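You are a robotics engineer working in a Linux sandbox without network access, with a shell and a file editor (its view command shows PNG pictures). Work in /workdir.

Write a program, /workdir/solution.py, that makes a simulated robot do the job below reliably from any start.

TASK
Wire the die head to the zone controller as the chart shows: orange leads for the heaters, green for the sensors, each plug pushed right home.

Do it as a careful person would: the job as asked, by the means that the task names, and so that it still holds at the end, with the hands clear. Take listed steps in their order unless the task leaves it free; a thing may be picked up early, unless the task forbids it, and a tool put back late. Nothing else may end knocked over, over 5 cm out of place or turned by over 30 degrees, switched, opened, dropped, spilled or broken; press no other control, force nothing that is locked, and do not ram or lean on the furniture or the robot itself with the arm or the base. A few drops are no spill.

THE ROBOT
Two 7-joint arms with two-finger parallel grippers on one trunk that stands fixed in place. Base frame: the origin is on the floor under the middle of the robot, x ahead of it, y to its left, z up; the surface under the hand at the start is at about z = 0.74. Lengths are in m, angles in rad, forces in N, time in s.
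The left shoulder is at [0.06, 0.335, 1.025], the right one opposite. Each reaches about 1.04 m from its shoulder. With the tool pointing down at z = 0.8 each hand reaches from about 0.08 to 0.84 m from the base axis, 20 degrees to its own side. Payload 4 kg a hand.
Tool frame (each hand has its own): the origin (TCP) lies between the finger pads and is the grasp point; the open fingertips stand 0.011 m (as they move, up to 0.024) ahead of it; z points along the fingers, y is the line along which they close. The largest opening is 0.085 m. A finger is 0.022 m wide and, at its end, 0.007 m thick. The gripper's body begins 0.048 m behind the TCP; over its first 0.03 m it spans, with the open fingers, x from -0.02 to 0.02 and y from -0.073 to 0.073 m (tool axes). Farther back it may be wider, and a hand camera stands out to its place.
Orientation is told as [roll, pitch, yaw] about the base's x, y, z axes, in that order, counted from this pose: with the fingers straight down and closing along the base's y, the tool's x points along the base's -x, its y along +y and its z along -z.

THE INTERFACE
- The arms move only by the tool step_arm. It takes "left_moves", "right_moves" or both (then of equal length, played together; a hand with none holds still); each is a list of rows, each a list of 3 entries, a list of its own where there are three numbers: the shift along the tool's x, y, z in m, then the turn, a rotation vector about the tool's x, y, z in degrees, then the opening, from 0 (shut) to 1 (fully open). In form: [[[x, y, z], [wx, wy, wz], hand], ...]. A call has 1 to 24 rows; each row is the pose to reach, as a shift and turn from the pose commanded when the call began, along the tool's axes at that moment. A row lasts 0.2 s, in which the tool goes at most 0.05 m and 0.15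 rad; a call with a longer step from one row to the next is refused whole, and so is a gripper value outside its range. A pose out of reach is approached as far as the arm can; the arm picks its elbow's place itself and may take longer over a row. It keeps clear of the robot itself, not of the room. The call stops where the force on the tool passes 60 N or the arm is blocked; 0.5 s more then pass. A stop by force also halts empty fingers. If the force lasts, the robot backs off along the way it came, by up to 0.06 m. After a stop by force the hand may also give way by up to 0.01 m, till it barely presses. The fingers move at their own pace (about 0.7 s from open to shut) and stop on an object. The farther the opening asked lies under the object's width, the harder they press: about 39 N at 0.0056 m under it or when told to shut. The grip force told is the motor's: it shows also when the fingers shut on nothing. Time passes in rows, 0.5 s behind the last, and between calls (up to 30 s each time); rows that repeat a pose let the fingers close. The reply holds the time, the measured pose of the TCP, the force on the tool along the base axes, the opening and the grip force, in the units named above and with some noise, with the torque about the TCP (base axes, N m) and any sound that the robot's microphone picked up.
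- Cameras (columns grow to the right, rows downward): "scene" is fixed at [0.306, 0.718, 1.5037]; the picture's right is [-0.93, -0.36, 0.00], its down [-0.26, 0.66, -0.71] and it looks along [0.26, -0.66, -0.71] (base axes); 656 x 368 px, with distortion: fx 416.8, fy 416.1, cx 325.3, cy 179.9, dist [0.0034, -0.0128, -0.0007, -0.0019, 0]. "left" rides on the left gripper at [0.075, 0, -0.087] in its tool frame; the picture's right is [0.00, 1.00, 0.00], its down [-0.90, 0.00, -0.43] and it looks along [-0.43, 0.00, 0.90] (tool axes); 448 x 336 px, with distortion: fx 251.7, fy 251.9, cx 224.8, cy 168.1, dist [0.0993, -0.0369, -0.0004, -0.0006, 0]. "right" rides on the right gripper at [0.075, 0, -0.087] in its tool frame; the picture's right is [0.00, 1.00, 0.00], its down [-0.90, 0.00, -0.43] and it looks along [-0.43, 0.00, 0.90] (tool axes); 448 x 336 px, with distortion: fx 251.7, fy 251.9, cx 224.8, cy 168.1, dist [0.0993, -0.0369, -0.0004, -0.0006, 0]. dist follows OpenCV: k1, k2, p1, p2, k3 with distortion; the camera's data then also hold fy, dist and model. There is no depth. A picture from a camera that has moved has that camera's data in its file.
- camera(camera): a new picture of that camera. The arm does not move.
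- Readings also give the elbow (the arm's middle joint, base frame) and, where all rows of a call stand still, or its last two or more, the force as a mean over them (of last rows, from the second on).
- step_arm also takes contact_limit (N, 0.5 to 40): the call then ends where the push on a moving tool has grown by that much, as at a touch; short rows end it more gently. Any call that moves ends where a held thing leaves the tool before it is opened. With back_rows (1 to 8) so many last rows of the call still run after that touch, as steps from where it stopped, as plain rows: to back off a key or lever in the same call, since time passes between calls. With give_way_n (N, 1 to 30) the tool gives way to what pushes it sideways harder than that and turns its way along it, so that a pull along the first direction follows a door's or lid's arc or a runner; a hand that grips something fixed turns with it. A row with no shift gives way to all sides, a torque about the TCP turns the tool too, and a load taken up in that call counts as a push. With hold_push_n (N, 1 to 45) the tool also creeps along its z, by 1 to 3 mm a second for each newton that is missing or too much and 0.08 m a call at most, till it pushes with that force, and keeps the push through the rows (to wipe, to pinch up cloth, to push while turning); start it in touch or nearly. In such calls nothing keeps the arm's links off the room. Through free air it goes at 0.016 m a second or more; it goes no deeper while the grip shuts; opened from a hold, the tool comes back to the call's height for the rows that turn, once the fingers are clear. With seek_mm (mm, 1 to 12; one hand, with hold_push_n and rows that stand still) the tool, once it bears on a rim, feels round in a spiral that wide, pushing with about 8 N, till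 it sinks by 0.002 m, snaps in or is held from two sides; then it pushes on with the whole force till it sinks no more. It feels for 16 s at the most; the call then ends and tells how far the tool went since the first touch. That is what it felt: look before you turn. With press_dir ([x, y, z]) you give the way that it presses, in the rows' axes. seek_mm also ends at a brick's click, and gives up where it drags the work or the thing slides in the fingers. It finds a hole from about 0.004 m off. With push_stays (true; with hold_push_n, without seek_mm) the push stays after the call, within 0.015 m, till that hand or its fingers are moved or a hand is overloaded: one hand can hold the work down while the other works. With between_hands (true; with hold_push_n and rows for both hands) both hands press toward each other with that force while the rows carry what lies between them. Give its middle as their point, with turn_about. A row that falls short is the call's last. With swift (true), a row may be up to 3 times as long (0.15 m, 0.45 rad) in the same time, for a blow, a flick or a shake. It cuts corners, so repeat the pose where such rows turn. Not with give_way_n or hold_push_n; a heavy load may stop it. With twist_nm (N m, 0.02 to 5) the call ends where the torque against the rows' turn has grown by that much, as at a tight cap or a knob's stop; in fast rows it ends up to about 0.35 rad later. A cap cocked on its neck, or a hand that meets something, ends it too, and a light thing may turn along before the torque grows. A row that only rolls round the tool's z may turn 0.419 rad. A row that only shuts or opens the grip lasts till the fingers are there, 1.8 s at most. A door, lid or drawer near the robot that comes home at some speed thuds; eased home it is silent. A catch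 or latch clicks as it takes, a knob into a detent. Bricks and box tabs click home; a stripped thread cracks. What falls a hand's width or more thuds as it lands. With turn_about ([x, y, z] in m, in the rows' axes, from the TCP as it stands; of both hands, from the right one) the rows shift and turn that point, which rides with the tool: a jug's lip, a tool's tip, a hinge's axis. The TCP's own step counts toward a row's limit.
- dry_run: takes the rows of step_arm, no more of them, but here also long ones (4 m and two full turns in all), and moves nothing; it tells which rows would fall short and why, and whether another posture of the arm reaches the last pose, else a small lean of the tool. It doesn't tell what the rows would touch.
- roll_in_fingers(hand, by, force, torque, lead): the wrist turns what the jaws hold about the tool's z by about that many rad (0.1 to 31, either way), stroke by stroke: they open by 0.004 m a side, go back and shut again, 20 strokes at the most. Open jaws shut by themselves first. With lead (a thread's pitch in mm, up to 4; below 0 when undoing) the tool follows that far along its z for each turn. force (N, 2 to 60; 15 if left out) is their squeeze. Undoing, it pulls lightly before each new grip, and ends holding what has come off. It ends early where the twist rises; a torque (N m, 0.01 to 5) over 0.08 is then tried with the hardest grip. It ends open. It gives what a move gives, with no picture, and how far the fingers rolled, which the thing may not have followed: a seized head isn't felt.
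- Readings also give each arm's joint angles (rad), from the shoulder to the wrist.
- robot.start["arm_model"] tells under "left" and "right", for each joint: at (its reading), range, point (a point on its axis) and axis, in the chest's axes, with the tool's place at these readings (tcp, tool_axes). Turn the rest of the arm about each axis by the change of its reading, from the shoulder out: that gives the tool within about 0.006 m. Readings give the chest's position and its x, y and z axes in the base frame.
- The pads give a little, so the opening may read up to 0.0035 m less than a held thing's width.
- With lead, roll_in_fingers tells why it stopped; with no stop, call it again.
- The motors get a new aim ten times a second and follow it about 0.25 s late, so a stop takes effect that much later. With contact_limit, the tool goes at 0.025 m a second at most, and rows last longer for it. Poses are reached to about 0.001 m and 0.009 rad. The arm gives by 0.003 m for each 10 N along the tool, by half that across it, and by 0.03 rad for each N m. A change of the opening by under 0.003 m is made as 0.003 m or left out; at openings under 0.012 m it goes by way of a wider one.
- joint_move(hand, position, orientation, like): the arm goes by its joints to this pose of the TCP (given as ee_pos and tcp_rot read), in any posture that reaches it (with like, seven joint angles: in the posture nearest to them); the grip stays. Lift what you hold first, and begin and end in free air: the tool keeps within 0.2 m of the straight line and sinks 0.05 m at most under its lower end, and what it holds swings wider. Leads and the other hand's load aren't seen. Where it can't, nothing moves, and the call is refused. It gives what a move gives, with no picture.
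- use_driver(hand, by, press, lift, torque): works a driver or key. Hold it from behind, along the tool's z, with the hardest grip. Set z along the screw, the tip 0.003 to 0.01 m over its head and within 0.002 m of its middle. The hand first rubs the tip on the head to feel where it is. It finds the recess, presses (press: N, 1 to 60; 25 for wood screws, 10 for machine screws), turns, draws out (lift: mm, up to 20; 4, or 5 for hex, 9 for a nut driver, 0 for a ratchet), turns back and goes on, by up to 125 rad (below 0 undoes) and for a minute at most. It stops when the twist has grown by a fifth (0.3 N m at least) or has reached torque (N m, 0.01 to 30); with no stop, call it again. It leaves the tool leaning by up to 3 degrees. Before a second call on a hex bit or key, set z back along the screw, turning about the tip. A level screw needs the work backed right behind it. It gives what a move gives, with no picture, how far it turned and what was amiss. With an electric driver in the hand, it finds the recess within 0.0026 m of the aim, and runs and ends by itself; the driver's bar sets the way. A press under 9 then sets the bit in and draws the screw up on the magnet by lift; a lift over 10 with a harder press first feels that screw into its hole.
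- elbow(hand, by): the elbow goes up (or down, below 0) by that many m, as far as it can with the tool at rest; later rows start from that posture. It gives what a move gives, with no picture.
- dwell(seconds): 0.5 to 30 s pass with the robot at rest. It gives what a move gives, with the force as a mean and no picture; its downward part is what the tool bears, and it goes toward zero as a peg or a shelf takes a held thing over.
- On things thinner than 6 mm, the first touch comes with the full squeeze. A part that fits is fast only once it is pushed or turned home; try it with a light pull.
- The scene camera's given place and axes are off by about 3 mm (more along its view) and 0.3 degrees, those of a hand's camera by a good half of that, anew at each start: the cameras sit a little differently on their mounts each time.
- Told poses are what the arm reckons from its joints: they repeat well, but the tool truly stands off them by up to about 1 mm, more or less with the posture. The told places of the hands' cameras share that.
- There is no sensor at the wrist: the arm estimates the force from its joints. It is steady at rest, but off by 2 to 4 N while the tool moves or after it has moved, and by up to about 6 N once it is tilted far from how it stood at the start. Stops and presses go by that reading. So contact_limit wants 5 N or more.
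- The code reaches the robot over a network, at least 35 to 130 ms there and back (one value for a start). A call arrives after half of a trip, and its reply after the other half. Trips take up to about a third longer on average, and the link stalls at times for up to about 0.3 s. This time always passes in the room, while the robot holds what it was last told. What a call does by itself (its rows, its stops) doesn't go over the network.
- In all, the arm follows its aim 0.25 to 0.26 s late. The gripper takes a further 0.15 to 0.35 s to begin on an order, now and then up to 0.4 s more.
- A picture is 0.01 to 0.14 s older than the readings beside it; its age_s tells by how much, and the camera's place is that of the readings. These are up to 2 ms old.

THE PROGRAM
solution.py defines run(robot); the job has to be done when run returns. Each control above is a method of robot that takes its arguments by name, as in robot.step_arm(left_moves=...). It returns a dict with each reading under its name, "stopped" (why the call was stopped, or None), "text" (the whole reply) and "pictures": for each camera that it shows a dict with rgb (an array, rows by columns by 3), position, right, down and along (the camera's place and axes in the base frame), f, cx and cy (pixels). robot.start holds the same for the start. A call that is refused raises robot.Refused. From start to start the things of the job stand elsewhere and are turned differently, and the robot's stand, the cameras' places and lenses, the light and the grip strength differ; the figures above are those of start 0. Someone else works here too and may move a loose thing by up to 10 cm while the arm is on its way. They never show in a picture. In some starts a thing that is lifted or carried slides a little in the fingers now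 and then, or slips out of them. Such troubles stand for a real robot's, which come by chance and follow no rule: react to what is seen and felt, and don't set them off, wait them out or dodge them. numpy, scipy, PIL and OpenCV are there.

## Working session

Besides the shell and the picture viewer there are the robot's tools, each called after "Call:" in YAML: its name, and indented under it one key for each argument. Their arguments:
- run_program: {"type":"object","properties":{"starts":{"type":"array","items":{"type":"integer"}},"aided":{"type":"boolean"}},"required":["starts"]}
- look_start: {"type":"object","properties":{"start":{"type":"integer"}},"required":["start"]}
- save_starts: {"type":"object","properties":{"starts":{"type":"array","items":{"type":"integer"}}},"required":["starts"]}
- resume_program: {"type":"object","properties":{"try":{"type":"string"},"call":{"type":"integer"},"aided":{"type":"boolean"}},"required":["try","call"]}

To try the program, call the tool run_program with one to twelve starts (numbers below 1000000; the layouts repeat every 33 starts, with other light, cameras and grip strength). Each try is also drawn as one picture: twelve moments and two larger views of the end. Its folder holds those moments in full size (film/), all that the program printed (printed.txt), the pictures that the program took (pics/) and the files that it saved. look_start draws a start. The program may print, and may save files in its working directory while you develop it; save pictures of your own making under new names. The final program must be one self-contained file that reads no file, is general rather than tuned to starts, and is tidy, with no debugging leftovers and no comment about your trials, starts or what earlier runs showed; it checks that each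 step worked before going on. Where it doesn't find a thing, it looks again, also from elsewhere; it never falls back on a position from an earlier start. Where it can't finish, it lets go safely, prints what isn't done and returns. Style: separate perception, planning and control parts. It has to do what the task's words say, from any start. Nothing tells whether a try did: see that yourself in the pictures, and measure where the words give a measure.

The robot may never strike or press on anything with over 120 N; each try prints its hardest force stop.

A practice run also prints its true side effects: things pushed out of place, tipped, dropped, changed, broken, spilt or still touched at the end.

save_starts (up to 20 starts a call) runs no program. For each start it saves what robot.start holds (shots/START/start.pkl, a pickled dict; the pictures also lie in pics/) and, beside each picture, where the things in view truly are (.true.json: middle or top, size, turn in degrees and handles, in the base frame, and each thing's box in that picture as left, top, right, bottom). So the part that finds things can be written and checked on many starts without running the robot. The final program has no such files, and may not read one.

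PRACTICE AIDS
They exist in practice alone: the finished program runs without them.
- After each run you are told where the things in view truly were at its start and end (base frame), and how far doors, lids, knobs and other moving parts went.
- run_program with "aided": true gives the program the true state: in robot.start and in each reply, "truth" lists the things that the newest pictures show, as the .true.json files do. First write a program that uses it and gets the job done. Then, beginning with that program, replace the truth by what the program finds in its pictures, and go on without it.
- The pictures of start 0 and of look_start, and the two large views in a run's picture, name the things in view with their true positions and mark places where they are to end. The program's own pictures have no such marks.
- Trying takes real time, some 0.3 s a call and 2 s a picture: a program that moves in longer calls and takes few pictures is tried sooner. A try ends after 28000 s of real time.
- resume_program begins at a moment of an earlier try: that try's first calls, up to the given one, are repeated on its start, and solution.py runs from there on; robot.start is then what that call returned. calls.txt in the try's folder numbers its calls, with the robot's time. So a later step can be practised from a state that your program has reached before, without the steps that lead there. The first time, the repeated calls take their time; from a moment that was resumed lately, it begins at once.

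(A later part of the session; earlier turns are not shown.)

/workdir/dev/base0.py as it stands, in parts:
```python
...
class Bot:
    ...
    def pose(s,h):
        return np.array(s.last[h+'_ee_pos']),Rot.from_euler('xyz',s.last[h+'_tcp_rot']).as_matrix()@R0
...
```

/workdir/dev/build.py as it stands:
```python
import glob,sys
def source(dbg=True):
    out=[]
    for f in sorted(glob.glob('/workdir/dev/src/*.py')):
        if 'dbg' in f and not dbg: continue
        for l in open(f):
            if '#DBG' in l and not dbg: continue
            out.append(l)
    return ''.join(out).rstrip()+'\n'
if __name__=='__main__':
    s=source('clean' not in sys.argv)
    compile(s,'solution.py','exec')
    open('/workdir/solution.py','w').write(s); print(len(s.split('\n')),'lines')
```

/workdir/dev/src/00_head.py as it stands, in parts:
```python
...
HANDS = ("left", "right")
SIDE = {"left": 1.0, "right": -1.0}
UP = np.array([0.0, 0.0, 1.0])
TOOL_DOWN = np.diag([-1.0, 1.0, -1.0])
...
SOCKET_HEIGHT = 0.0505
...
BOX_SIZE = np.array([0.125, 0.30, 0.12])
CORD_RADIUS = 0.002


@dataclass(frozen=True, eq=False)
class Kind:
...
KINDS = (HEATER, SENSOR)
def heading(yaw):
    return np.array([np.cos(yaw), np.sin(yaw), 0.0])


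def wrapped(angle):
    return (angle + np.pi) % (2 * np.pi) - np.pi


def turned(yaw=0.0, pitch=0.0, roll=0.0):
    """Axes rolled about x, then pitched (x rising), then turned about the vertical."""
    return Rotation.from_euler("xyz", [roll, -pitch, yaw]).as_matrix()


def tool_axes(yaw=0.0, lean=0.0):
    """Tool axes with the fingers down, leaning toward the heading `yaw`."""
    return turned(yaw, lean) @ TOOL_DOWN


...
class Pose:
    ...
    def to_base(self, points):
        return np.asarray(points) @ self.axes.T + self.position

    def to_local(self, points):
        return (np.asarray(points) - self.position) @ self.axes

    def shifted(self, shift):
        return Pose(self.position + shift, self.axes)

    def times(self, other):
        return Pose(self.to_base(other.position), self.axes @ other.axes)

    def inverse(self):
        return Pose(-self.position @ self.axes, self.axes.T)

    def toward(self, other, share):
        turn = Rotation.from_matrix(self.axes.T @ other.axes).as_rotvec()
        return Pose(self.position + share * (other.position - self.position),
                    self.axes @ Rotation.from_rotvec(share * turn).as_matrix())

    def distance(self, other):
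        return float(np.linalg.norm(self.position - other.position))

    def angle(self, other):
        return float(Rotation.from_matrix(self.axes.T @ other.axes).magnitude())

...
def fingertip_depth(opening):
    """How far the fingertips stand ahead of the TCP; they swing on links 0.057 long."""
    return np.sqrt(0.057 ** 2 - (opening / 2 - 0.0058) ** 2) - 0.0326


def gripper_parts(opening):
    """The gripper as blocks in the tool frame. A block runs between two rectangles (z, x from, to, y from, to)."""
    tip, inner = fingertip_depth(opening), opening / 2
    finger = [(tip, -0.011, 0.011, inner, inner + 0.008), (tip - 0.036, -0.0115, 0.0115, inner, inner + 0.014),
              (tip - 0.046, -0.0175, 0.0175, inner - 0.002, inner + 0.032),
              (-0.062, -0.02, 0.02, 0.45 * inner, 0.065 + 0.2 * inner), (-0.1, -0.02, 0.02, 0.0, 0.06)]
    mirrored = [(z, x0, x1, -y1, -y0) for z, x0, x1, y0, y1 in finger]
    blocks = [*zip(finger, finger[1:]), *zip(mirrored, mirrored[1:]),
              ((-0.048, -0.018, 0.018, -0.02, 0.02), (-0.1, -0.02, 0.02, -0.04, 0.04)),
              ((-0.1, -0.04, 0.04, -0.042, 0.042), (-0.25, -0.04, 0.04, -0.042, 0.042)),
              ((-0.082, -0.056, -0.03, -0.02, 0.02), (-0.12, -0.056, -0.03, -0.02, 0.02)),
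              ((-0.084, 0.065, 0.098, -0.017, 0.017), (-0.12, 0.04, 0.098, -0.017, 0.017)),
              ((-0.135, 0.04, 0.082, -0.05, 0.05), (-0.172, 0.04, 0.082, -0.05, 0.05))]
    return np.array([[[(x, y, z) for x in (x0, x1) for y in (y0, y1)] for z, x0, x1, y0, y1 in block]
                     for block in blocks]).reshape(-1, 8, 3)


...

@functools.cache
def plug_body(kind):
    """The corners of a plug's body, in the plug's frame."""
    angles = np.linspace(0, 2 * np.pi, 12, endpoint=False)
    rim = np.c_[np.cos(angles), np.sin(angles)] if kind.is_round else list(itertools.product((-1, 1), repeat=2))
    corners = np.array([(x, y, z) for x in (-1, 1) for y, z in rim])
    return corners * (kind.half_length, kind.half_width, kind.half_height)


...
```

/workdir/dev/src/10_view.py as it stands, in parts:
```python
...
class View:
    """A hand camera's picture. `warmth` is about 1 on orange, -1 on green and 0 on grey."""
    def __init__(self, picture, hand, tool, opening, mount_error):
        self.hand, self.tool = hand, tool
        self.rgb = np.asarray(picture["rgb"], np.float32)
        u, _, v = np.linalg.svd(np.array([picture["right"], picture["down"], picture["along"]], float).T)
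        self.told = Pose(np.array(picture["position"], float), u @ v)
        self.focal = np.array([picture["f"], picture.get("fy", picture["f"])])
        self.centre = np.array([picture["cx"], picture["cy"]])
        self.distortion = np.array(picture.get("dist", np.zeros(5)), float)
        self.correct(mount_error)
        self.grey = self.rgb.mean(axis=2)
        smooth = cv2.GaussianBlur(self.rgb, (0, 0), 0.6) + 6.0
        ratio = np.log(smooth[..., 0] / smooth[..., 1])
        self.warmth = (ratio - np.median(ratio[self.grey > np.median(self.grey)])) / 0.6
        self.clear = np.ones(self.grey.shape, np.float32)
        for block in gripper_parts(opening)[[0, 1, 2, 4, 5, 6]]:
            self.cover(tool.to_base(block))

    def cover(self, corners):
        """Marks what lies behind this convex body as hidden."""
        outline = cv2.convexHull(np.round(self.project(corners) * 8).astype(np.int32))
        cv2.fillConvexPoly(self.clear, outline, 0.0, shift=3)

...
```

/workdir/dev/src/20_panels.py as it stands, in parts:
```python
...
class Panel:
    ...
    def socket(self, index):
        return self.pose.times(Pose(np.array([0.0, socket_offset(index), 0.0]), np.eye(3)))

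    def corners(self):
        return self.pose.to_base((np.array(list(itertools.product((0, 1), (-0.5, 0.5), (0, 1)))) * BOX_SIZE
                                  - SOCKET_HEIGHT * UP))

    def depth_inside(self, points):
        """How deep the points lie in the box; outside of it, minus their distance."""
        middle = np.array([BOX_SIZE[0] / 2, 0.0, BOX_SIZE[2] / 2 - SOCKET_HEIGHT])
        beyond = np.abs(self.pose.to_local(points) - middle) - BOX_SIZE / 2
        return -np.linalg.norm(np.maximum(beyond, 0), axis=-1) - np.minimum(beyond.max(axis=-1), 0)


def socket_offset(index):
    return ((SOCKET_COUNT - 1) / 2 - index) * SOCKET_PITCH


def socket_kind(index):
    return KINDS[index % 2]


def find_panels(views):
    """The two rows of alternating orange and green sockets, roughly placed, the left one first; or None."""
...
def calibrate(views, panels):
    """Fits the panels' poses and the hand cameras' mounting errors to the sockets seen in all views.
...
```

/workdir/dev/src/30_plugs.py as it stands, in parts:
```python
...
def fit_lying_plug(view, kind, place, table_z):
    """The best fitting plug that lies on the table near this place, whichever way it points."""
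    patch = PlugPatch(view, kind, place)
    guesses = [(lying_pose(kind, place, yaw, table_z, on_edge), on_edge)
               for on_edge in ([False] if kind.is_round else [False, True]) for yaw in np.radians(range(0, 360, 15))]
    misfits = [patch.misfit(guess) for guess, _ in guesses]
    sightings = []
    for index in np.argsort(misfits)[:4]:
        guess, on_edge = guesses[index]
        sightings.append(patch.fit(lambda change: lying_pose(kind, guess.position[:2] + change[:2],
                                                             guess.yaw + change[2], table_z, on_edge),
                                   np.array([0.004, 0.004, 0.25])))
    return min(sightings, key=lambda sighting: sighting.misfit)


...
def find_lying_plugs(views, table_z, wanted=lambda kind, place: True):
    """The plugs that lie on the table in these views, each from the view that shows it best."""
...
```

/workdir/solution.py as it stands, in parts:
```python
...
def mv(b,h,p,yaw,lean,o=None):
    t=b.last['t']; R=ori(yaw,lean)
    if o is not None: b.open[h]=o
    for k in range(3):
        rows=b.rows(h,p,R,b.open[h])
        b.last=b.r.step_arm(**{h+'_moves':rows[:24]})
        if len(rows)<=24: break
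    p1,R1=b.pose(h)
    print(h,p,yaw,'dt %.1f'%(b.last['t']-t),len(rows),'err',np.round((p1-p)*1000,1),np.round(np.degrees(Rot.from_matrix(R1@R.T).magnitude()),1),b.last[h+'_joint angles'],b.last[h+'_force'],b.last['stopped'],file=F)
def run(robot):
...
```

```bash
cd /workdir; cat > dev/src/01_dbg.py <<'E'
import pickle, time, os, traceback
np.set_printoptions(precision=4, suppress=True, linewidth=220)
DBG = {"file": None, "log": [], "t": 0.0, "n": 0, "truth": [], "notes": []}
def debug(*a):
    if DBG["file"] == "off": return
    print("[%.0f #%d]" % (DBG["t"], DBG["n"]), *[round(float(x), 4) if isinstance(x, (float, np.floating)) else x for x in a], file=DBG["file"], flush=True)
def note(tag, data):
    DBG["notes"].append((DBG["n"], tag, pickle.dumps(plain(data))))
def plain(x):
    if isinstance(x, Pose): return ("pose", x.position, x.axes)
    if isinstance(x, Kind): return x.name
    if isinstance(x, (list, tuple)): return [plain(y) for y in x]
    if isinstance(x, dict): return {k: plain(y) for k, y in x.items()}
    return x
class Spy:
    def __init__(s, robot):
        s.robot, s.start, s.Refused = robot, robot.start, robot.Refused
        DBG["file"] = open("dbg.txt", "w")
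    def __getattr__(s, name):
        def call(**kw):
            r = getattr(s.robot, name)(**kw)
            DBG["n"] += 1
            DBG["t"] = r.get("t", DBG["t"])
            if name == "camera": DBG["truth"] = r.get("truth", [])
            e = {k: v for k, v in r.items() if k not in ("pictures", "truth")}
            if name == "camera": e["truth"] = r.get("truth", []); e["pictures"] = {c: {k: v for k, v in p.items() if k != "rgb"} for c, p in r["pictures"].items()}
            DBG["log"].append((DBG["n"], name, kw, e))
            if r.get("stopped") or r.get("heard"): debug("  ~", name, r.get("stopped"), r.get("heard"))
            return r
        return call
def dump():
    pickle.dump({"log": DBG["log"], "notes": DBG["notes"]}, open("log.pkl", "wb"))
def truth_of(kind, place):
    T = [t for t in DBG["truth"] if t["name"].endswith(kind.name + " plug")]
    return min(T, key=lambda t: np.linalg.norm(np.array(t["centre"]) - place)) if T else None
def versus(kind, pose):
    t = truth_of(kind, pose.position)
    if t is None: return ""
    return "truth-est %s yaw %.0f tilt %s" % (np.round(pose.to_local(t["centre"]) * 1000, 1), np.degrees(wrapped(np.radians(t["yaw"] + 90) - pose.yaw)), t.get("tilt"))


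E
cat > dev/src/70_arms.py <<'E'
# ----------------------------------------------------------------------------------------------------------------------
# Control: the arms
# ----------------------------------------------------------------------------------------------------------------------

class Arms:
    """Moves the hands along tool poses, keeps the latest readings and takes pictures."""

    MOST_ROWS = 24
    TURN_PER_ROW = 0.13
    # With the wrist bent this way, the last joint has room to turn the tool far to either side.
    WORK_POSTURE = [-0.5, 0.4, -0.9, 1.6, 0.4 - np.pi, -1.3, 2.6 - np.pi]

    def __init__(self, robot):
        self.robot, self.reading = robot, robot.start
        self.asked_opening = dict.fromkeys(HANDS, FULL_OPENING)
        self.mount_errors = dict.fromkeys(HANDS, np.zeros(6))

    def tool(self, hand):
        axes = Rotation.from_euler("xyz", self.reading[hand + "_tcp_rot"]).as_matrix() @ TOOL_DOWN
        return Pose(np.array(self.reading[hand + "_ee_pos"]), axes)

    def force(self, hand):
        return np.array(self.reading[hand + "_force"])

    def opening(self, hand):
        return self.reading[hand + "_width"]

    def look(self, hand):
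        picture = self.robot.camera(camera=hand)["pictures"][hand]
        return View(picture, hand, self.tool(hand), self.opening(hand), self.mount_errors[hand])

    def rows(self, hand, path):
        start = self.tool(hand)
        return [[start.to_local(pose.position).tolist(),
                 Rotation.from_matrix(start.axes.T @ pose.axes).as_rotvec(degrees=True).tolist(),
                 self.asked_opening[hand] / FULL_OPENING] for pose in path]

    def step(self, paths, **options):
        """Plays one pose a row, for each hand that has a path. Tells whether nothing stopped the arms."""
        moves = {hand + "_moves": self.rows(hand, path) for hand, path in paths.items()}
        self.reading = self.robot.step_arm(**moves, **options)
        return not self.reading["stopped"]

    def move(self, stops, pace=0.045, **options):
        """Takes each hand through its stops on straight lines, at `pace` a row. Tells whether they got there."""
        paths = {}
        for hand, poses in stops.items():
            paths[hand] = []
            for start, end in zip([self.tool(hand), *poses], poses):
                count = int(max(start.distance(end) / pace, start.angle(end) / self.TURN_PER_ROW)) + 1
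                paths[hand] += [start.toward(end, row / count) for row in range(1, count + 1)]
        length = max(map(len, paths.values())) + 1
        paths = {hand: path + [path[-1]] * (length - len(path)) for hand, path in paths.items()}
        for first in range(0, length, self.MOST_ROWS):
            if not self.step({hand: path[first:first + self.MOST_ROWS] for hand, path in paths.items()}, **options):
                return False
        return all(self.tool(hand).distance(path[-1]) < 0.006 and self.tool(hand).angle(path[-1]) < 0.06
                   for hand, path in paths.items())

    def can_reach(self, hand, stops):
        reply = self.robot.dry_run(**{hand + "_moves": self.rows(hand, stops)})
        if "fall short" in reply["text"]: debug("dry", reply["text"])  #DBG
        return "fall short" not in reply["text"]

    def set_opening(self, hand, opening):
        """Opens or shuts the fingers with the tool at rest, and waits until they stand still."""
        self.asked_opening[hand] = opening
        for _ in range(4):
            before = self.opening(hand)
            self.step({hand: [self.tool(hand)]})
            if abs(self.opening(hand) - before) < 0.0006 or abs(self.opening(hand) - opening) < 0.0015:
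                break

    def take_work_posture(self, hand, pose):
        orientation = Rotation.from_matrix(pose.axes @ TOOL_DOWN).as_euler("xyz")
        try:
            self.reading = self.robot.joint_move(hand=hand, position=pose.position.tolist(),
                                                 orientation=orientation.tolist(), like=self.WORK_POSTURE)
        except self.robot.Refused as refusal:
            debug("refused", refusal)  #DBG
            return False
        debug("posture", hand, self.reading[hand + "_joint angles"])  #DBG
        return self.tool(hand).distance(pose) < 0.02


E
python3 - <<'E'
s=open('/workdir/dev/src/00_head.py').read()
a=s.index('def gripper_parts'); b=s.index('@functools.cache')
s=s[:a]+'''def gripper_blocks(opening):
    """The gripper as blocks in the tool frame: three for a finger, then the body with the camera.

    Each block runs between two rectangles (z, x from, x to, y from, y to) and has its mirror image at -y.
    """
    tip, inner = fingertip_depth(opening), opening / 2
    finger = [(tip, -0.011, 0.011, inner, inner + 0.008), (tip - 0.036, -0.0115, 0.0115, inner, inner + 0.014),
              (tip - 0.046, -0.0175, 0.0175, inner - 0.002, inner + 0.032),
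              (-0.062, -0.02, 0.02, 0.45 * inner, 0.065 + 0.2 * inner), (-0.1, -0.02, 0.02, 0.0, 0.06)]
    return np.array([*zip(finger, finger[1:]),
                     ((-0.048, -0.018, 0.018, 0.0, 0.02), (-0.1, -0.02, 0.02, 0.0, 0.04)),
                     ((-0.1, -0.04, 0.04, 0.0, 0.042), (-0.25, -0.04, 0.04, 0.0, 0.042)),
                     ((-0.082, -0.056, -0.03, 0.0, 0.02), (-0.12, -0.056, -0.03, 0.0, 0.02)),
                     ((-0.084, 0.065, 0.098, 0.0, 0.017), (-0.12, 0.04, 0.098, 0.0, 0.017)),
                     ((-0.135, 0.04, 0.082, 0.0, 0.05), (-0.172, 0.04, 0.082, 0.0, 0.05))])


def gripper_gap(tool, opening, points):
    """About how near the points come to the gripper and to the space between its fingers; below 0 if inside."""
    local = tool.to_local(points)
    x, y, z = local[np.all(np.abs(local - (0.0, 0.0, -0.1)) < (0.13, 0.11, 0.17), axis=1)].T
    gap = 0.03
    for front, back in gripper_blocks(opening):
        share = np.clip((z - front[0]) / (back[0] - front[0]), 0.0, 1.0)
        _, x_from, x_to, _, y_to = front[:, None] + share * (back - front)[:, None]
        beyond = np.max([z - front[0], back[0] - z, x_from - x, x - x_to, np.abs(y) - y_to], axis=0)
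        gap = beyond.min(initial=gap)
    return gap


'''+s[b:]
s=s.replace("CORD_RADIUS = 0.002\n","CORD_RADIUS = 0.002\nCORD_LENGTH = 0.53\nFULL_OPENING = 0.085\n")
open('/workdir/dev/src/00_head.py','w').write(s)
s=open('/workdir/dev/src/10_view.py').read()
s=s.replace('''        for block in gripper_parts(opening)[[0, 1, 2, 4, 5, 6]]:
            self.cover(tool.to_base(block))
''','''        for block, side in itertools.product(gripper_blocks(opening)[:3], (-1, 1)):
            self.cover(tool.to_base([(x, side * y, z) for z, *span in block for x in span[:2] for y in span[2:]]))
''')
open('/workdir/dev/src/10_view.py','w').write(s)
s=open('/workdir/dev/src/20_panels.py').read()
a=s.index('    def depth_inside'); b=s.index('def socket_offset')
s=s[:a]+'''    def surface(self):
        """Points all over the front, the sides and the top of the box."""
        shares = np.stack(np.meshgrid(*[np.linspace(0, 1, int(size / 0.007)) for size in BOX_SIZE]), -1).reshape(-1, 3)
        x, y, z = shares.T
        outer = shares[(x == 0) | (y == 0) | (y == 1) | (z == 1)]
        return self.pose.to_base((outer - (0, 0.5, 0)) * BOX_SIZE - SOCKET_HEIGHT * UP)


'''+s[b:]
open('/workdir/dev/src/20_panels.py','w').write(s)
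E
cat > dev/src/80_job.py <<'E'
@dataclass(eq=False)
class Socket:
    kind: Kind
    pose: Pose
    name: str
    partner: "Socket" = None
    plug: "Plug" = None

    def plug_pose(self, way_out=0.0):
        """Where its plug is, when that much short of being home."""
        return self.pose.shifted(-(self.kind.half_length + way_out) * self.pose.axes[:, 0])


@dataclass(eq=False)
class Plug:
    kind: Kind
    pose: Pose
    partner: "Plug" = None
    socket: Socket = None


def plug_points(plug):
    k = plug.kind
    pts = np.array(list(itertools.product(np.linspace(-1, 1, 5), (-1, 0, 1), (-1, 1)))) * (k.half_length, k.half_width, k.half_height)
    return plug.pose.to_base(np.r_[pts, [[-k.tail_length, 0, 0.003], [k.half_length + k.pin_length, 0, 0]]])


def grasp_pose(plug, lean, table_z):
    axes = tool_axes(plug.pose.yaw, lean)
    tip_height = 0.0012 + 0.011 * np.sin(lean)
    ahead = fingertip_depth(2 * plug.kind.half_width) - (plug.pose.position[2] - table_z - tip_height) / np.cos(lean)
    return Pose(plug.pose.position - 0.004 * heading(plug.pose.yaw) - ahead * axes[:, 2], axes)


def stretch(hand, tool):
    return np.linalg.norm(tool.position - 0.31 * tool.axes[:, 2] - (0.06, SIDE[hand] * 0.335, 1.025))


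def camera_at(place, lean, yaw=0.0):
    axes = tool_axes(yaw, lean)
    return Pose(np.array(place) - axes @ (0.075, 0, -0.087), axes)


PARK = {h: Pose(np.array([0.38, SIDE[h] * 0.42, 1.06]), TOOL_DOWN) for h in HANDS}
OTHER = {"left": "right", "right": "left"}


class Job:
    def __init__(self, robot):
        self.arms = Arms(robot)
        self.plugs = []

    def start(self):
        arms = self.arms
        arms.move({h: [PARK[h]] for h in HANDS})
        for h in HANDS:
            arms.take_work_posture(h, PARK[h])
        arms.move({h: [Pose(np.array([0.48, SIDE[h] * 0.18, 0.95]), tool_axes(0, np.radians(28)))] for h in HANDS})
        views = [arms.look(h) for h in HANDS]
        self.panels = find_panels(views)
        for x, y, z, yaw, lean in [(-0.12, 0, 0.11, 0, 42), (-0.09, 0.05, 0.07, -28, 20), (-0.09, -0.05, 0.07, 28, 20), (-0.05, 0, 0.1, 0, 8)]:
            ok = arms.move({h: [p.pose.times(Pose(np.array([x, y, z]), tool_axes(np.radians(yaw), np.radians(lean))))] for h, p in zip(HANDS, self.panels)})
            debug("cal view", ok)
            views += [arms.look(h) for h in HANDS]
        arms.mount_errors = calibrate(views, self.panels)
        self.table_z = self.panels[0].pose.position[2] - SOCKET_HEIGHT
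        note("calib", [arms.mount_errors, [p.pose for p in self.panels]])
        self.middle = self.panels[0].pose.toward(self.panels[1].pose, 0.5)
        c = self.panels[0].pose
        for x, z, lean in [(-0.04, 0.35, 52), (-0.12, 0.25, 62)]:
            ok = arms.move({"left": [c.times(Pose(np.array([x, 0, z]), tool_axes(0, np.radians(lean))))], "right": [PARK["right"]]})
            arms.look("left"); note("chart", ok)
        self.sockets = [Socket(socket_kind(i), p.socket(i), "%s%d" % (n, i)) for n, p in zip("CD", self.panels) for i in range(6)]
        for zone, part in enumerate([1, 0, 2]):
            for k in range(2):
                a, b = self.sockets[2 * zone + k], self.sockets[6 + 2 * part + k]
                a.partner, b.partner = b, a
        self.boxes = np.concatenate([p.surface() for p in self.panels])

    def mask(self, view):
        for p in self.panels:
            view.cover(p.corners())
        for s in self.sockets:
            if s.plug:
                view.cover(s.plug_pose().to_base(plug_body(s.kind) * 1.3))
        return view

    def survey(self, least=1):
        arms = self.arms
        views = []
        want = {k: 6 - sum(s.plug is not None and s.kind is k for s in self.sockets) for k in KINDS}
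        for n, (x, y, z, lean) in enumerate([(-0.25, 0.26, 0.40, 6), (-0.25, 0.26, 0.40, -25), (-0.2, 0.42, 0.33, 12), (-0.2, 0.13, 0.25, 0)]):
            arms.asked_opening = dict.fromkeys(HANDS, FULL_OPENING)
            ok = arms.move({h: [camera_at(self.middle.to_base([x, SIDE[h] * y, z]), np.radians(lean))] for h in HANDS})
            views += [self.mask(arms.look(h)) for h in HANDS]
            found = find_lying_plugs(views, self.table_z, lambda k, p: -0.45 < self.middle.to_local(p)[0] < 0.16)
            got = {k: sum(f.kind is k for f in found) for k in KINDS}
            note("survey", [n, [[f.kind, f.pose, f.misfit] for f in found]])
            debug("survey", n, ok, list(got.values()), list(want.values()), [round(f.misfit, 2) for f in found])
            if n + 1 >= least and all(got[k] >= want[k] for k in KINDS):
                break
        for k in KINDS:
            seen = sorted([f for f in found if f.kind is k], key=lambda f: f.misfit)[:want[k]]
            if not any(p.kind is k for p in self.plugs):
                seen.sort(key=lambda f: -f.pose.position[1])
                for a, b in zip(seen[::2], seen[1::2]):
                    a, b = Plug(k, a.pose), Plug(k, b.pose)
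                    a.partner, b.partner = b, a
                    self.plugs += [a, b]
            elif seen:
                loose = [p for p in self.plugs if p.kind is k and not p.socket]
                for i, j in zip(*linear_sum_assignment([[np.sqrt(p.pose.distance(f.pose)) for f in seen] for p in loose])):
                    if loose[i].pose.distance(seen[j].pose) > 0.008:
                        debug("moved", self.plugs.index(loose[i]), loose[i].pose.position, seen[j].pose.position, np.degrees(seen[j].pose.yaw))
                    loose[i].pose = seen[j].pose

    def options(self, plug, socket):
        out = []
        obstacles = np.concatenate([self.boxes] + [plug_points(p) for p in self.plugs if p is not plug])
        for lean in np.radians([15, 28]):
            g = grasp_pose(plug, lean, self.table_z)
            gap = min(gripper_gap(g.shifted(-d * g.axes[:, 2]), 2 * plug.kind.half_width + 0.014, obstacles) for d in (0, 0.03))
            end = socket.plug_pose().times(plug.pose.inverse()).times(g)
            for h in HANDS:
                s = max(stretch(h, g), stretch(h, end))
                out.append((10 * max(0, s - 0.6) + 200 * max(0, s - 0.725) + 0.3 * lean + 0.5 * s + 1000 * max(0, 0.003 - gap), h, lean, s, gap))
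        return min(out)

    def plan(self):
        loose = [p for p in self.plugs if not p.socket and p not in self.skip]
        for p in loose:
            if p.partner.socket:
                return p, p.partner.socket.partner
        best = []
        for k in KINDS:
            leads = [(p, p.partner) for p in loose if p.kind is k and p.partner in loose and p.pose.position[1] > p.partner.pose.position[1]]
            pairs = [(s, s.partner) for s in self.sockets[:6] if s.kind is k and not s.plug and not s.partner.plug]
            if not leads: continue
            cost = [[sum(self.options(p, s)[0] + 6 * p.pose.distance(s.pose) ** 2 for p, s in zip(l, q)) for q in pairs] for l in leads]
            for i, j in zip(*linear_sum_assignment(cost)):
                best.append((abs(self.middle.to_local(leads[i][0].pose.toward(leads[i][1].pose, .5).position)[1]), cost[i][j], leads[i], pairs[j]))
        if not best: return None
        _, c, l, q = min(best, key=lambda b: b[0])
        return min(zip(l, q), key=lambda ps: ps[0].pose.distance(ps[1].pose))

    def connect(self, plug, socket):
        arms, kind = self.arms, plug.kind
        cost, hand, lean, s, gap = self.options(plug, socket)
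        debug("== plug", self.plugs.index(plug), kind.name, plug.pose.position, np.degrees(plug.pose.yaw), "->", socket.name, socket.pose.position, hand, np.degrees(lean), "stretch", s, "gap", gap)
        if gap < 0 or s > 0.74:
            self.skip.add(plug); return
        g = grasp_pose(plug, lean, self.table_z)
        arms.asked_opening[hand] = 2 * kind.half_width + 0.014
        over = g.shifted(-0.07 * g.axes[:, 2])
        ok = arms.move({hand: [over.shifted(0.1 * UP), over], OTHER[hand]: [PARK[OTHER[hand]]]})
        view = self.mask(arms.look(hand)); note("pre", [kind, plug.pose])
        found = find_lying_plugs([view], self.table_z, lambda k, p: k is kind and np.linalg.norm(p - plug.pose.position) < 0.02)
        if not found:
            debug("gone"); return
        plug.pose = found[0].pose
        debug("pre", ok, found[0].misfit, versus(kind, plug.pose), arms.reading[hand + "_joint angles"])
        g = grasp_pose(plug, lean, self.table_z)
        ok = arms.move({hand: [g.shifted(-0.03 * g.axes[:, 2])]})
        ok2 = arms.move({hand: [g]}, 0.005, contact_limit=8)
        debug("down", ok, ok2, arms.tool(hand).position - g.position, arms.force(hand))
        arms.set_opening(hand, 0.0)
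        tool = arms.tool(hand)
        held = tool.inverse().times(plug.pose)
        held = Pose(held.position * (1, 0, 1), (tool.axes.T @ turned(tool.yaw + np.pi)))
        arms.look(hand); note("held0", [kind, held])
        debug("shut", arms.opening(hand), arms.force(hand), versus(kind, tool.times(held)))
        if abs(arms.opening(hand) - 2 * kind.half_width) > 0.003:
            arms.set_opening(hand, 2 * kind.half_width + 0.014); arms.move({hand: [over, over.shifted(0.1 * UP)]}); return
        carry = lambda pose: pose.times(held.inverse())
        before = carry(socket.plug_pose(0.04))
        stops = [tool.shifted(-0.04 * tool.axes[:, 2])]
        depth = self.middle.to_local(plug.pose.position)[0]
        stops.append(tool.shifted(0.1 * UP - max(0, depth + 0.08) * self.middle.axes[:, 0]))
        stops += [before.shifted(0.06 * UP - 0.015 * socket.pose.axes[:, 0]), before]
        ok = arms.move({hand: stops}, 0.035)
        arms.look(hand); note("held1", [kind, held, socket.pose])
        debug("carried", ok, arms.opening(hand), arms.force(hand), versus(kind, arms.tool(hand).times(held)), arms.reading[hand + "_joint angles"])
        if abs(arms.opening(hand) - 2 * kind.half_width) > 0.003:
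            arms.move({hand: [before.shifted(0.12 * UP)]}); return
        near = carry(socket.plug_pose(kind.pin_length + 0.002))
        arms.move({hand: [near]}, 0.02)
        if arms.tool(hand).distance(near) > 0.0006: arms.move({hand: [near]})
        t0 = DBG["t"]
        tool = arms.tool(hand)
        arms.step({hand: [tool] * 3}, hold_push_n=25, seek_mm=5, press_dir=(socket.pose.axes[:, 0] @ tool.axes).tolist())
        off = socket.plug_pose().to_local(arms.tool(hand).times(held).position)
        debug("seek %.1fs" % (DBG["t"] - t0), off * 1000, arms.force(hand), arms.reading.get("heard"), arms.reading.get("the %s tool went since the first touch" % hand))
        seated = off[0] > -0.005
        if not seated:
            arms.move({hand: [before]}); arms.look(hand); note("failed", [kind, held, socket.pose]); debug("FAILED", versus(kind, arms.tool(hand).times(held)))
            arms.move({hand: [Pose(np.r_[before.position[:2] - (0.05, 0), g.position[2] + 0.002], before.axes)]}, 0.02)
            plug.pose = arms.tool(hand).times(held)
        arms.set_opening(hand, 2 * kind.half_width + 0.012)
        tool = arms.tool(hand)
        arms.move({hand: [tool.shifted(-0.06 * tool.axes[:, 2])]}, 0.02)
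        arms.look(hand); note("after", [kind, socket.pose, seated])
        debug("after", versus(kind, socket.plug_pose()))
        arms.move({hand: [tool.shifted(-0.06 * tool.axes[:, 2] + 0.08 * UP)]})
        if seated:
            plug.socket, socket.plug, plug.pose = socket, plug, socket.plug_pose()

    def run(self):
        self.skip = set()
        self.start()
        self.survey(2)
        for _ in range(16):
            step = self.plan()
            if not step: break
            self.connect(*step)
            self.survey()
        print("seated", sum(p.socket is not None for p in self.plugs), "t", DBG["t"])


def run(robot):
    robot = Spy(robot)  #DBG
    try:
        Job(robot).run()
    except Exception:  #DBG
        debug(traceback.format_exc()); print(traceback.format_exc()[-300:])  #DBG
    finally:  #DBG
        dump()  #DBG
E
sed -i 's/^    return min(sightings, key=lambda sighting: sighting.misfit)$/    return min(sightings, key=lambda sighting: sighting.misfit + 0.15 * abs(sighting.pose.axes[2, 1]))/; s/^    misfits = \[patch.misfit(guess) for guess, _ in guesses\]/    misfits = [patch.misfit(guess) + 0.15 * on_edge for guess, on_edge in guesses]/' dev/src/30_plugs.py
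python3 dev/build.py
```

```text
820 lines
```

Call:
run_program:
  starts: [0,1,10,13]
  aided: true

```text
start 0: the program ran to its end; ended at 360 s after 248 calls; force stops 0; side effects: none; picture: runs/007_start0/film.png
truly, at the start (base frame, m): orange heater lead middle [0.517, 0.403, 0.743]; orange heater plug middle [0.67, 0.4, 0.749], turned -108.0 degrees; orange heater plug middle [0.644, 0.317, 0.749], turned -108.0 degrees; green sensor lead middle [0.471, 0.169, 0.743]; green sensor plug middle [0.619, 0.209, 0.747], turned -91.0 degrees; green sensor plug middle [0.618, 0.123, 0.747], turned -91.0 degrees; orange heater lead middle [0.45, -0.009, 0.743]; orange heater plug middle [0.588, 0.063, 0.749], turned -79.0 degrees; orange heater plug middle [0.6, -0.023, 0.749], turned -86.0 degrees; green sensor lead middle [0.413, -0.084, 0.743]; green sensor plug middle [0.564, -0.085, 0.747], turned -101.0 degrees; green sensor plug middle [0.545, -0.167, 0.747], turned -107.0 degrees; orange heater lead middle [0.448, -0.298, 0.743]; orange heater plug middle [0.579, -0.218, 0.749], turned -75.0 degrees; orange heater plug middle [0.601, -0.301, 0.749], turned -75.0 degrees; green sensor lead middle [0.464, -0.455, 0.743]
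truly, at the end (base frame, m): orange heater lead middle [0.547, 0.018, 0.768]; orange heater plug middle [0.652, 0.133, 0.79], turned -90.0 degrees; orange heater plug middle [0.652, -0.095, 0.79], turned -90.0 degrees; green sensor lead middle [0.47, 0.154, 0.743]; green sensor plug middle [0.617, 0.209, 0.747], turned -85.0 degrees; green sensor plug middle [0.618, 0.123, 0.747], turned -91.0 degrees; orange heater lead middle [0.576, 0.032, 0.766]; orange heater plug middle [0.652, 0.225, 0.791], turned -90.0 degrees; orange heater plug middle [0.652, -0.186, 0.79], turned -92.0 degrees; green sensor lead middle [0.556, -0.007, 0.764]; green sensor plug middle [0.652, 0.087, 0.79], turned -89.0 degrees; green sensor plug middle [0.652, -0.14, 0.79], turned -93.0 degrees; orange heater lead middle [0.526, -0.123, 0.762]; orange heater plug middle [0.646, 0.04, 0.789], turned -88.0 degrees; orange heater plug middle [0.652, -0.279, 0.79], turned -90.0 degrees; green sensor lead middle [0.637, -0.136, 0.837]
seated 10 t 360.2

start 1: the program ran to its end; ended at 83 s after 51 calls; force stops 0; side effects: none; picture: runs/007_start1/film.png
truly, at the start (base frame, m): orange heater lead middle [0.569, 0.528, 0.743]; orange heater plug middle [0.717, 0.489, 0.749], turned -121.0 degrees; orange heater plug middle [0.672, 0.415, 0.749], turned -121.0 degrees; green sensor lead middle [0.437, 0.238, 0.743]; green sensor plug middle [0.579, 0.299, 0.747], turned -83.0 degrees; green sensor plug middle [0.589, 0.214, 0.747], turned -83.0 degrees; orange heater lead middle [0.488, -0.004, 0.743]; orange heater plug middle [0.578, 0.115, 0.749], turned -57.0 degrees; orange heater plug middle [0.626, 0.042, 0.749], turned -57.0 degrees; green sensor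 lead middle [0.329, 0.057, 0.74]; green sensor plug middle [0.472, 0.113, 0.747], turned -85.0 degrees; green sensor plug middle [0.48, 0.028, 0.747], turned -85.0 degrees; orange heater lead middle [0.437, -0.122, 0.743]; orange heater plug middle [0.59, -0.136, 0.749], turned -112.0 degrees; orange heater plug middle [0.558, -0.216, 0.749], turned -112.0 degrees; green sensor lead middle [0.603, -0.428, 0.743]
truly, at the end (base frame, m): orange heater lead middle [0.569, 0.528, 0.743]; orange heater plug middle [0.717, 0.489, 0.749], turned -121.0 degrees; orange heater plug middle [0.672, 0.415, 0.749], turned -121.0 degrees; green sensor lead middle [0.437, 0.238, 0.743]; green sensor plug middle [0.579, 0.299, 0.747], turned -83.0 degrees; green sensor plug middle [0.589, 0.214, 0.747], turned -83.0 degrees; orange heater lead middle [0.521, -0.049, 0.746]; orange heater plug middle [0.56, 0.101, 0.749], turned -28.0 degrees; orange heater plug middle [0.626, 0.042, 0.749], turned -45.0 degrees; green sensor lead middle [0.452, -0.067, 0.752]; green sensor plug middle [0.475, 0.117, 0.747], turned -49.0 degrees; green sensor plug middle [0.652, -0.133, 0.79], turned -90.0 degrees; orange heater lead middle [0.437, -0.122, 0.743]; orange heater plug middle [0.59, -0.137, 0.749], turned -112.0 degrees; orange heater plug middle [0.558, -0.216, 0.749], turned -112.0 degrees; green sensor lead middle [0.603, -0.428, 0.743]
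0, in call
    r = getattr(s.robot, name)(**kw)
           ~~~~~~~~~~~~^^
Refused: row 1 steps farther than a row can; nothing moved

start 10: the program ran to its end; ended at 353 s after 252 calls; force stops 0; side effects: none; picture: runs/007_start10/film.png
truly, at the start (base frame, m): orange heater lead middle [0.492, 0.246, 0.744]; orange heater plug middle [0.604, 0.36, 0.749], turned -59.0 degrees; orange heater plug middle [0.635, 0.279, 0.749], turned -65.0 degrees; green sensor lead middle [0.52, 0.139, 0.744]; green sensor plug middle [0.66, 0.199, 0.747], turned -83.0 degrees; green sensor plug middle [0.672, 0.114, 0.747], turned -84.0 degrees; orange heater lead middle [0.458, 0.004, 0.743]; orange heater plug middle [0.605, 0.051, 0.749], turned -90.0 degrees; orange heater plug middle [0.606, -0.035, 0.749], turned -90.0 degrees; green sensor lead middle [0.497, -0.045, 0.743]; green sensor plug middle [0.644, -0.086, 0.747], turned -120.0 degrees; green sensor plug middle [0.6, -0.16, 0.747], turned -120.0 degrees; orange heater lead middle [0.517, -0.342, 0.743]; orange heater plug middle [0.65, -0.265, 0.749], turned -76.0 degrees; green sensor lead middle [0.376, -0.441, 0.74]; green sensor plug middle [0.502, -0.353, 0.747], turned -70.0 degrees
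truly, at the end (base frame, m): orange heater lead middle [0.588, 0.035, 0.768]; orange heater plug middle [0.702, 0.133, 0.791], turned -90.0 degrees; green sensor lead middle [0.583, 0.06, 0.755]; green sensor plug middle [0.702, 0.179, 0.79], turned -90.0 degrees; green sensor plug middle [0.676, 0.116, 0.747], turned -57.0 degrees; orange heater lead middle [0.623, 0.024, 0.773]; orange heater plug middle [0.7, 0.225, 0.789], turned -90.0 degrees; orange heater plug middle [0.701, -0.186, 0.79], turned -92.0 degrees; green sensor lead middle [0.563, -0.031, 0.762]; green sensor plug middle [0.699, 0.087, 0.79], turned -89.0 degrees; green sensor plug middle [0.697, -0.14, 0.79], turned -92.0 degrees; orange heater lead middle [0.582, -0.122, 0.758]; orange heater plug middle [0.702, 0.041, 0.79], turned -90.0 degrees; orange heater plug middle [0.702, -0.279, 0.789], turned -90.0 degrees; green sensor lead middle [0.577, -0.166, 0.762]; green sensor plug middle [0.702, -0.325, 0.79], turned -90.0 degrees
seated 11 t 353.4

start 13: the program ran to its end; ended at 222 s after 168 calls; force stops 0; side effects: none; picture: runs/007_start13/film.png
truly, at the start (base frame, m): orange heater lead middle [0.576, 0.391, 0.743]; orange heater plug middle [0.702, 0.479, 0.749], turned -72.0 degrees; orange heater plug middle [0.729, 0.396, 0.749], turned -72.0 degrees; green sensor lead middle [0.426, 0.213, 0.743]; green sensor plug middle [0.552, 0.301, 0.747], turned -71.0 degrees; green sensor plug middle [0.58, 0.219, 0.747], turned -71.0 degrees; orange heater lead middle [0.452, 0.08, 0.743]; orange heater plug middle [0.579, 0.162, 0.749], turned -75.0 degrees; orange heater plug middle [0.606, 0.085, 0.749], turned -73.0 degrees; green sensor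 lead middle [0.459, 0.052, 0.745]; green sensor plug middle [0.608, 0.027, 0.747], turned -122.0 degrees; green sensor plug middle [0.574, -0.053, 0.747], turned -111.0 degrees; orange heater lead middle [0.452, -0.182, 0.743]; orange heater plug middle [0.598, -0.132, 0.749], turned -88.0 degrees; orange heater plug middle [0.601, -0.219, 0.749], turned -88.0 degrees; green sensor lead middle [0.558, -0.363, 0.743]
truly, at the end (base frame, m): orange heater lead middle [0.576, 0.391, 0.743]; orange heater plug middle [0.702, 0.479, 0.749], turned -72.0 degrees; orange heater plug middle [0.729, 0.396, 0.749], turned -72.0 degrees; green sensor lead middle [0.527, 0.136, 0.758]; green sensor plug middle [0.652, 0.187, 0.79], turned -91.0 degrees; green sensor plug middle [0.645, 0.071, 0.754], turned -127.0 degrees; orange heater lead middle [0.557, 0.115, 0.765]; orange heater plug middle [0.652, 0.325, 0.79], turned -90.0 degrees; orange heater plug middle [0.652, -0.087, 0.79], turned -90.0 degrees; green sensor lead middle [0.556, 0.078, 0.765]; green sensor plug middle [0.649, 0.278, 0.79], turned -89.0 degrees; green sensor plug middle [0.648, -0.132, 0.79], turned -91.0 degrees; orange heater lead middle [0.484, -0.176, 0.752]; orange heater plug middle [0.598, -0.132, 0.749], turned -91.0 degrees; orange heater plug middle [0.652, -0.179, 0.79], turned -90.0 degrees; green sensor lead middle [0.558, -0.363, 0.743]
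0, in call
    r = getattr(s.robot, name)(**kw)
           ~~~~~~~~~~~~^^
Refused: row 1 steps farther than a row can; nothing moved
```

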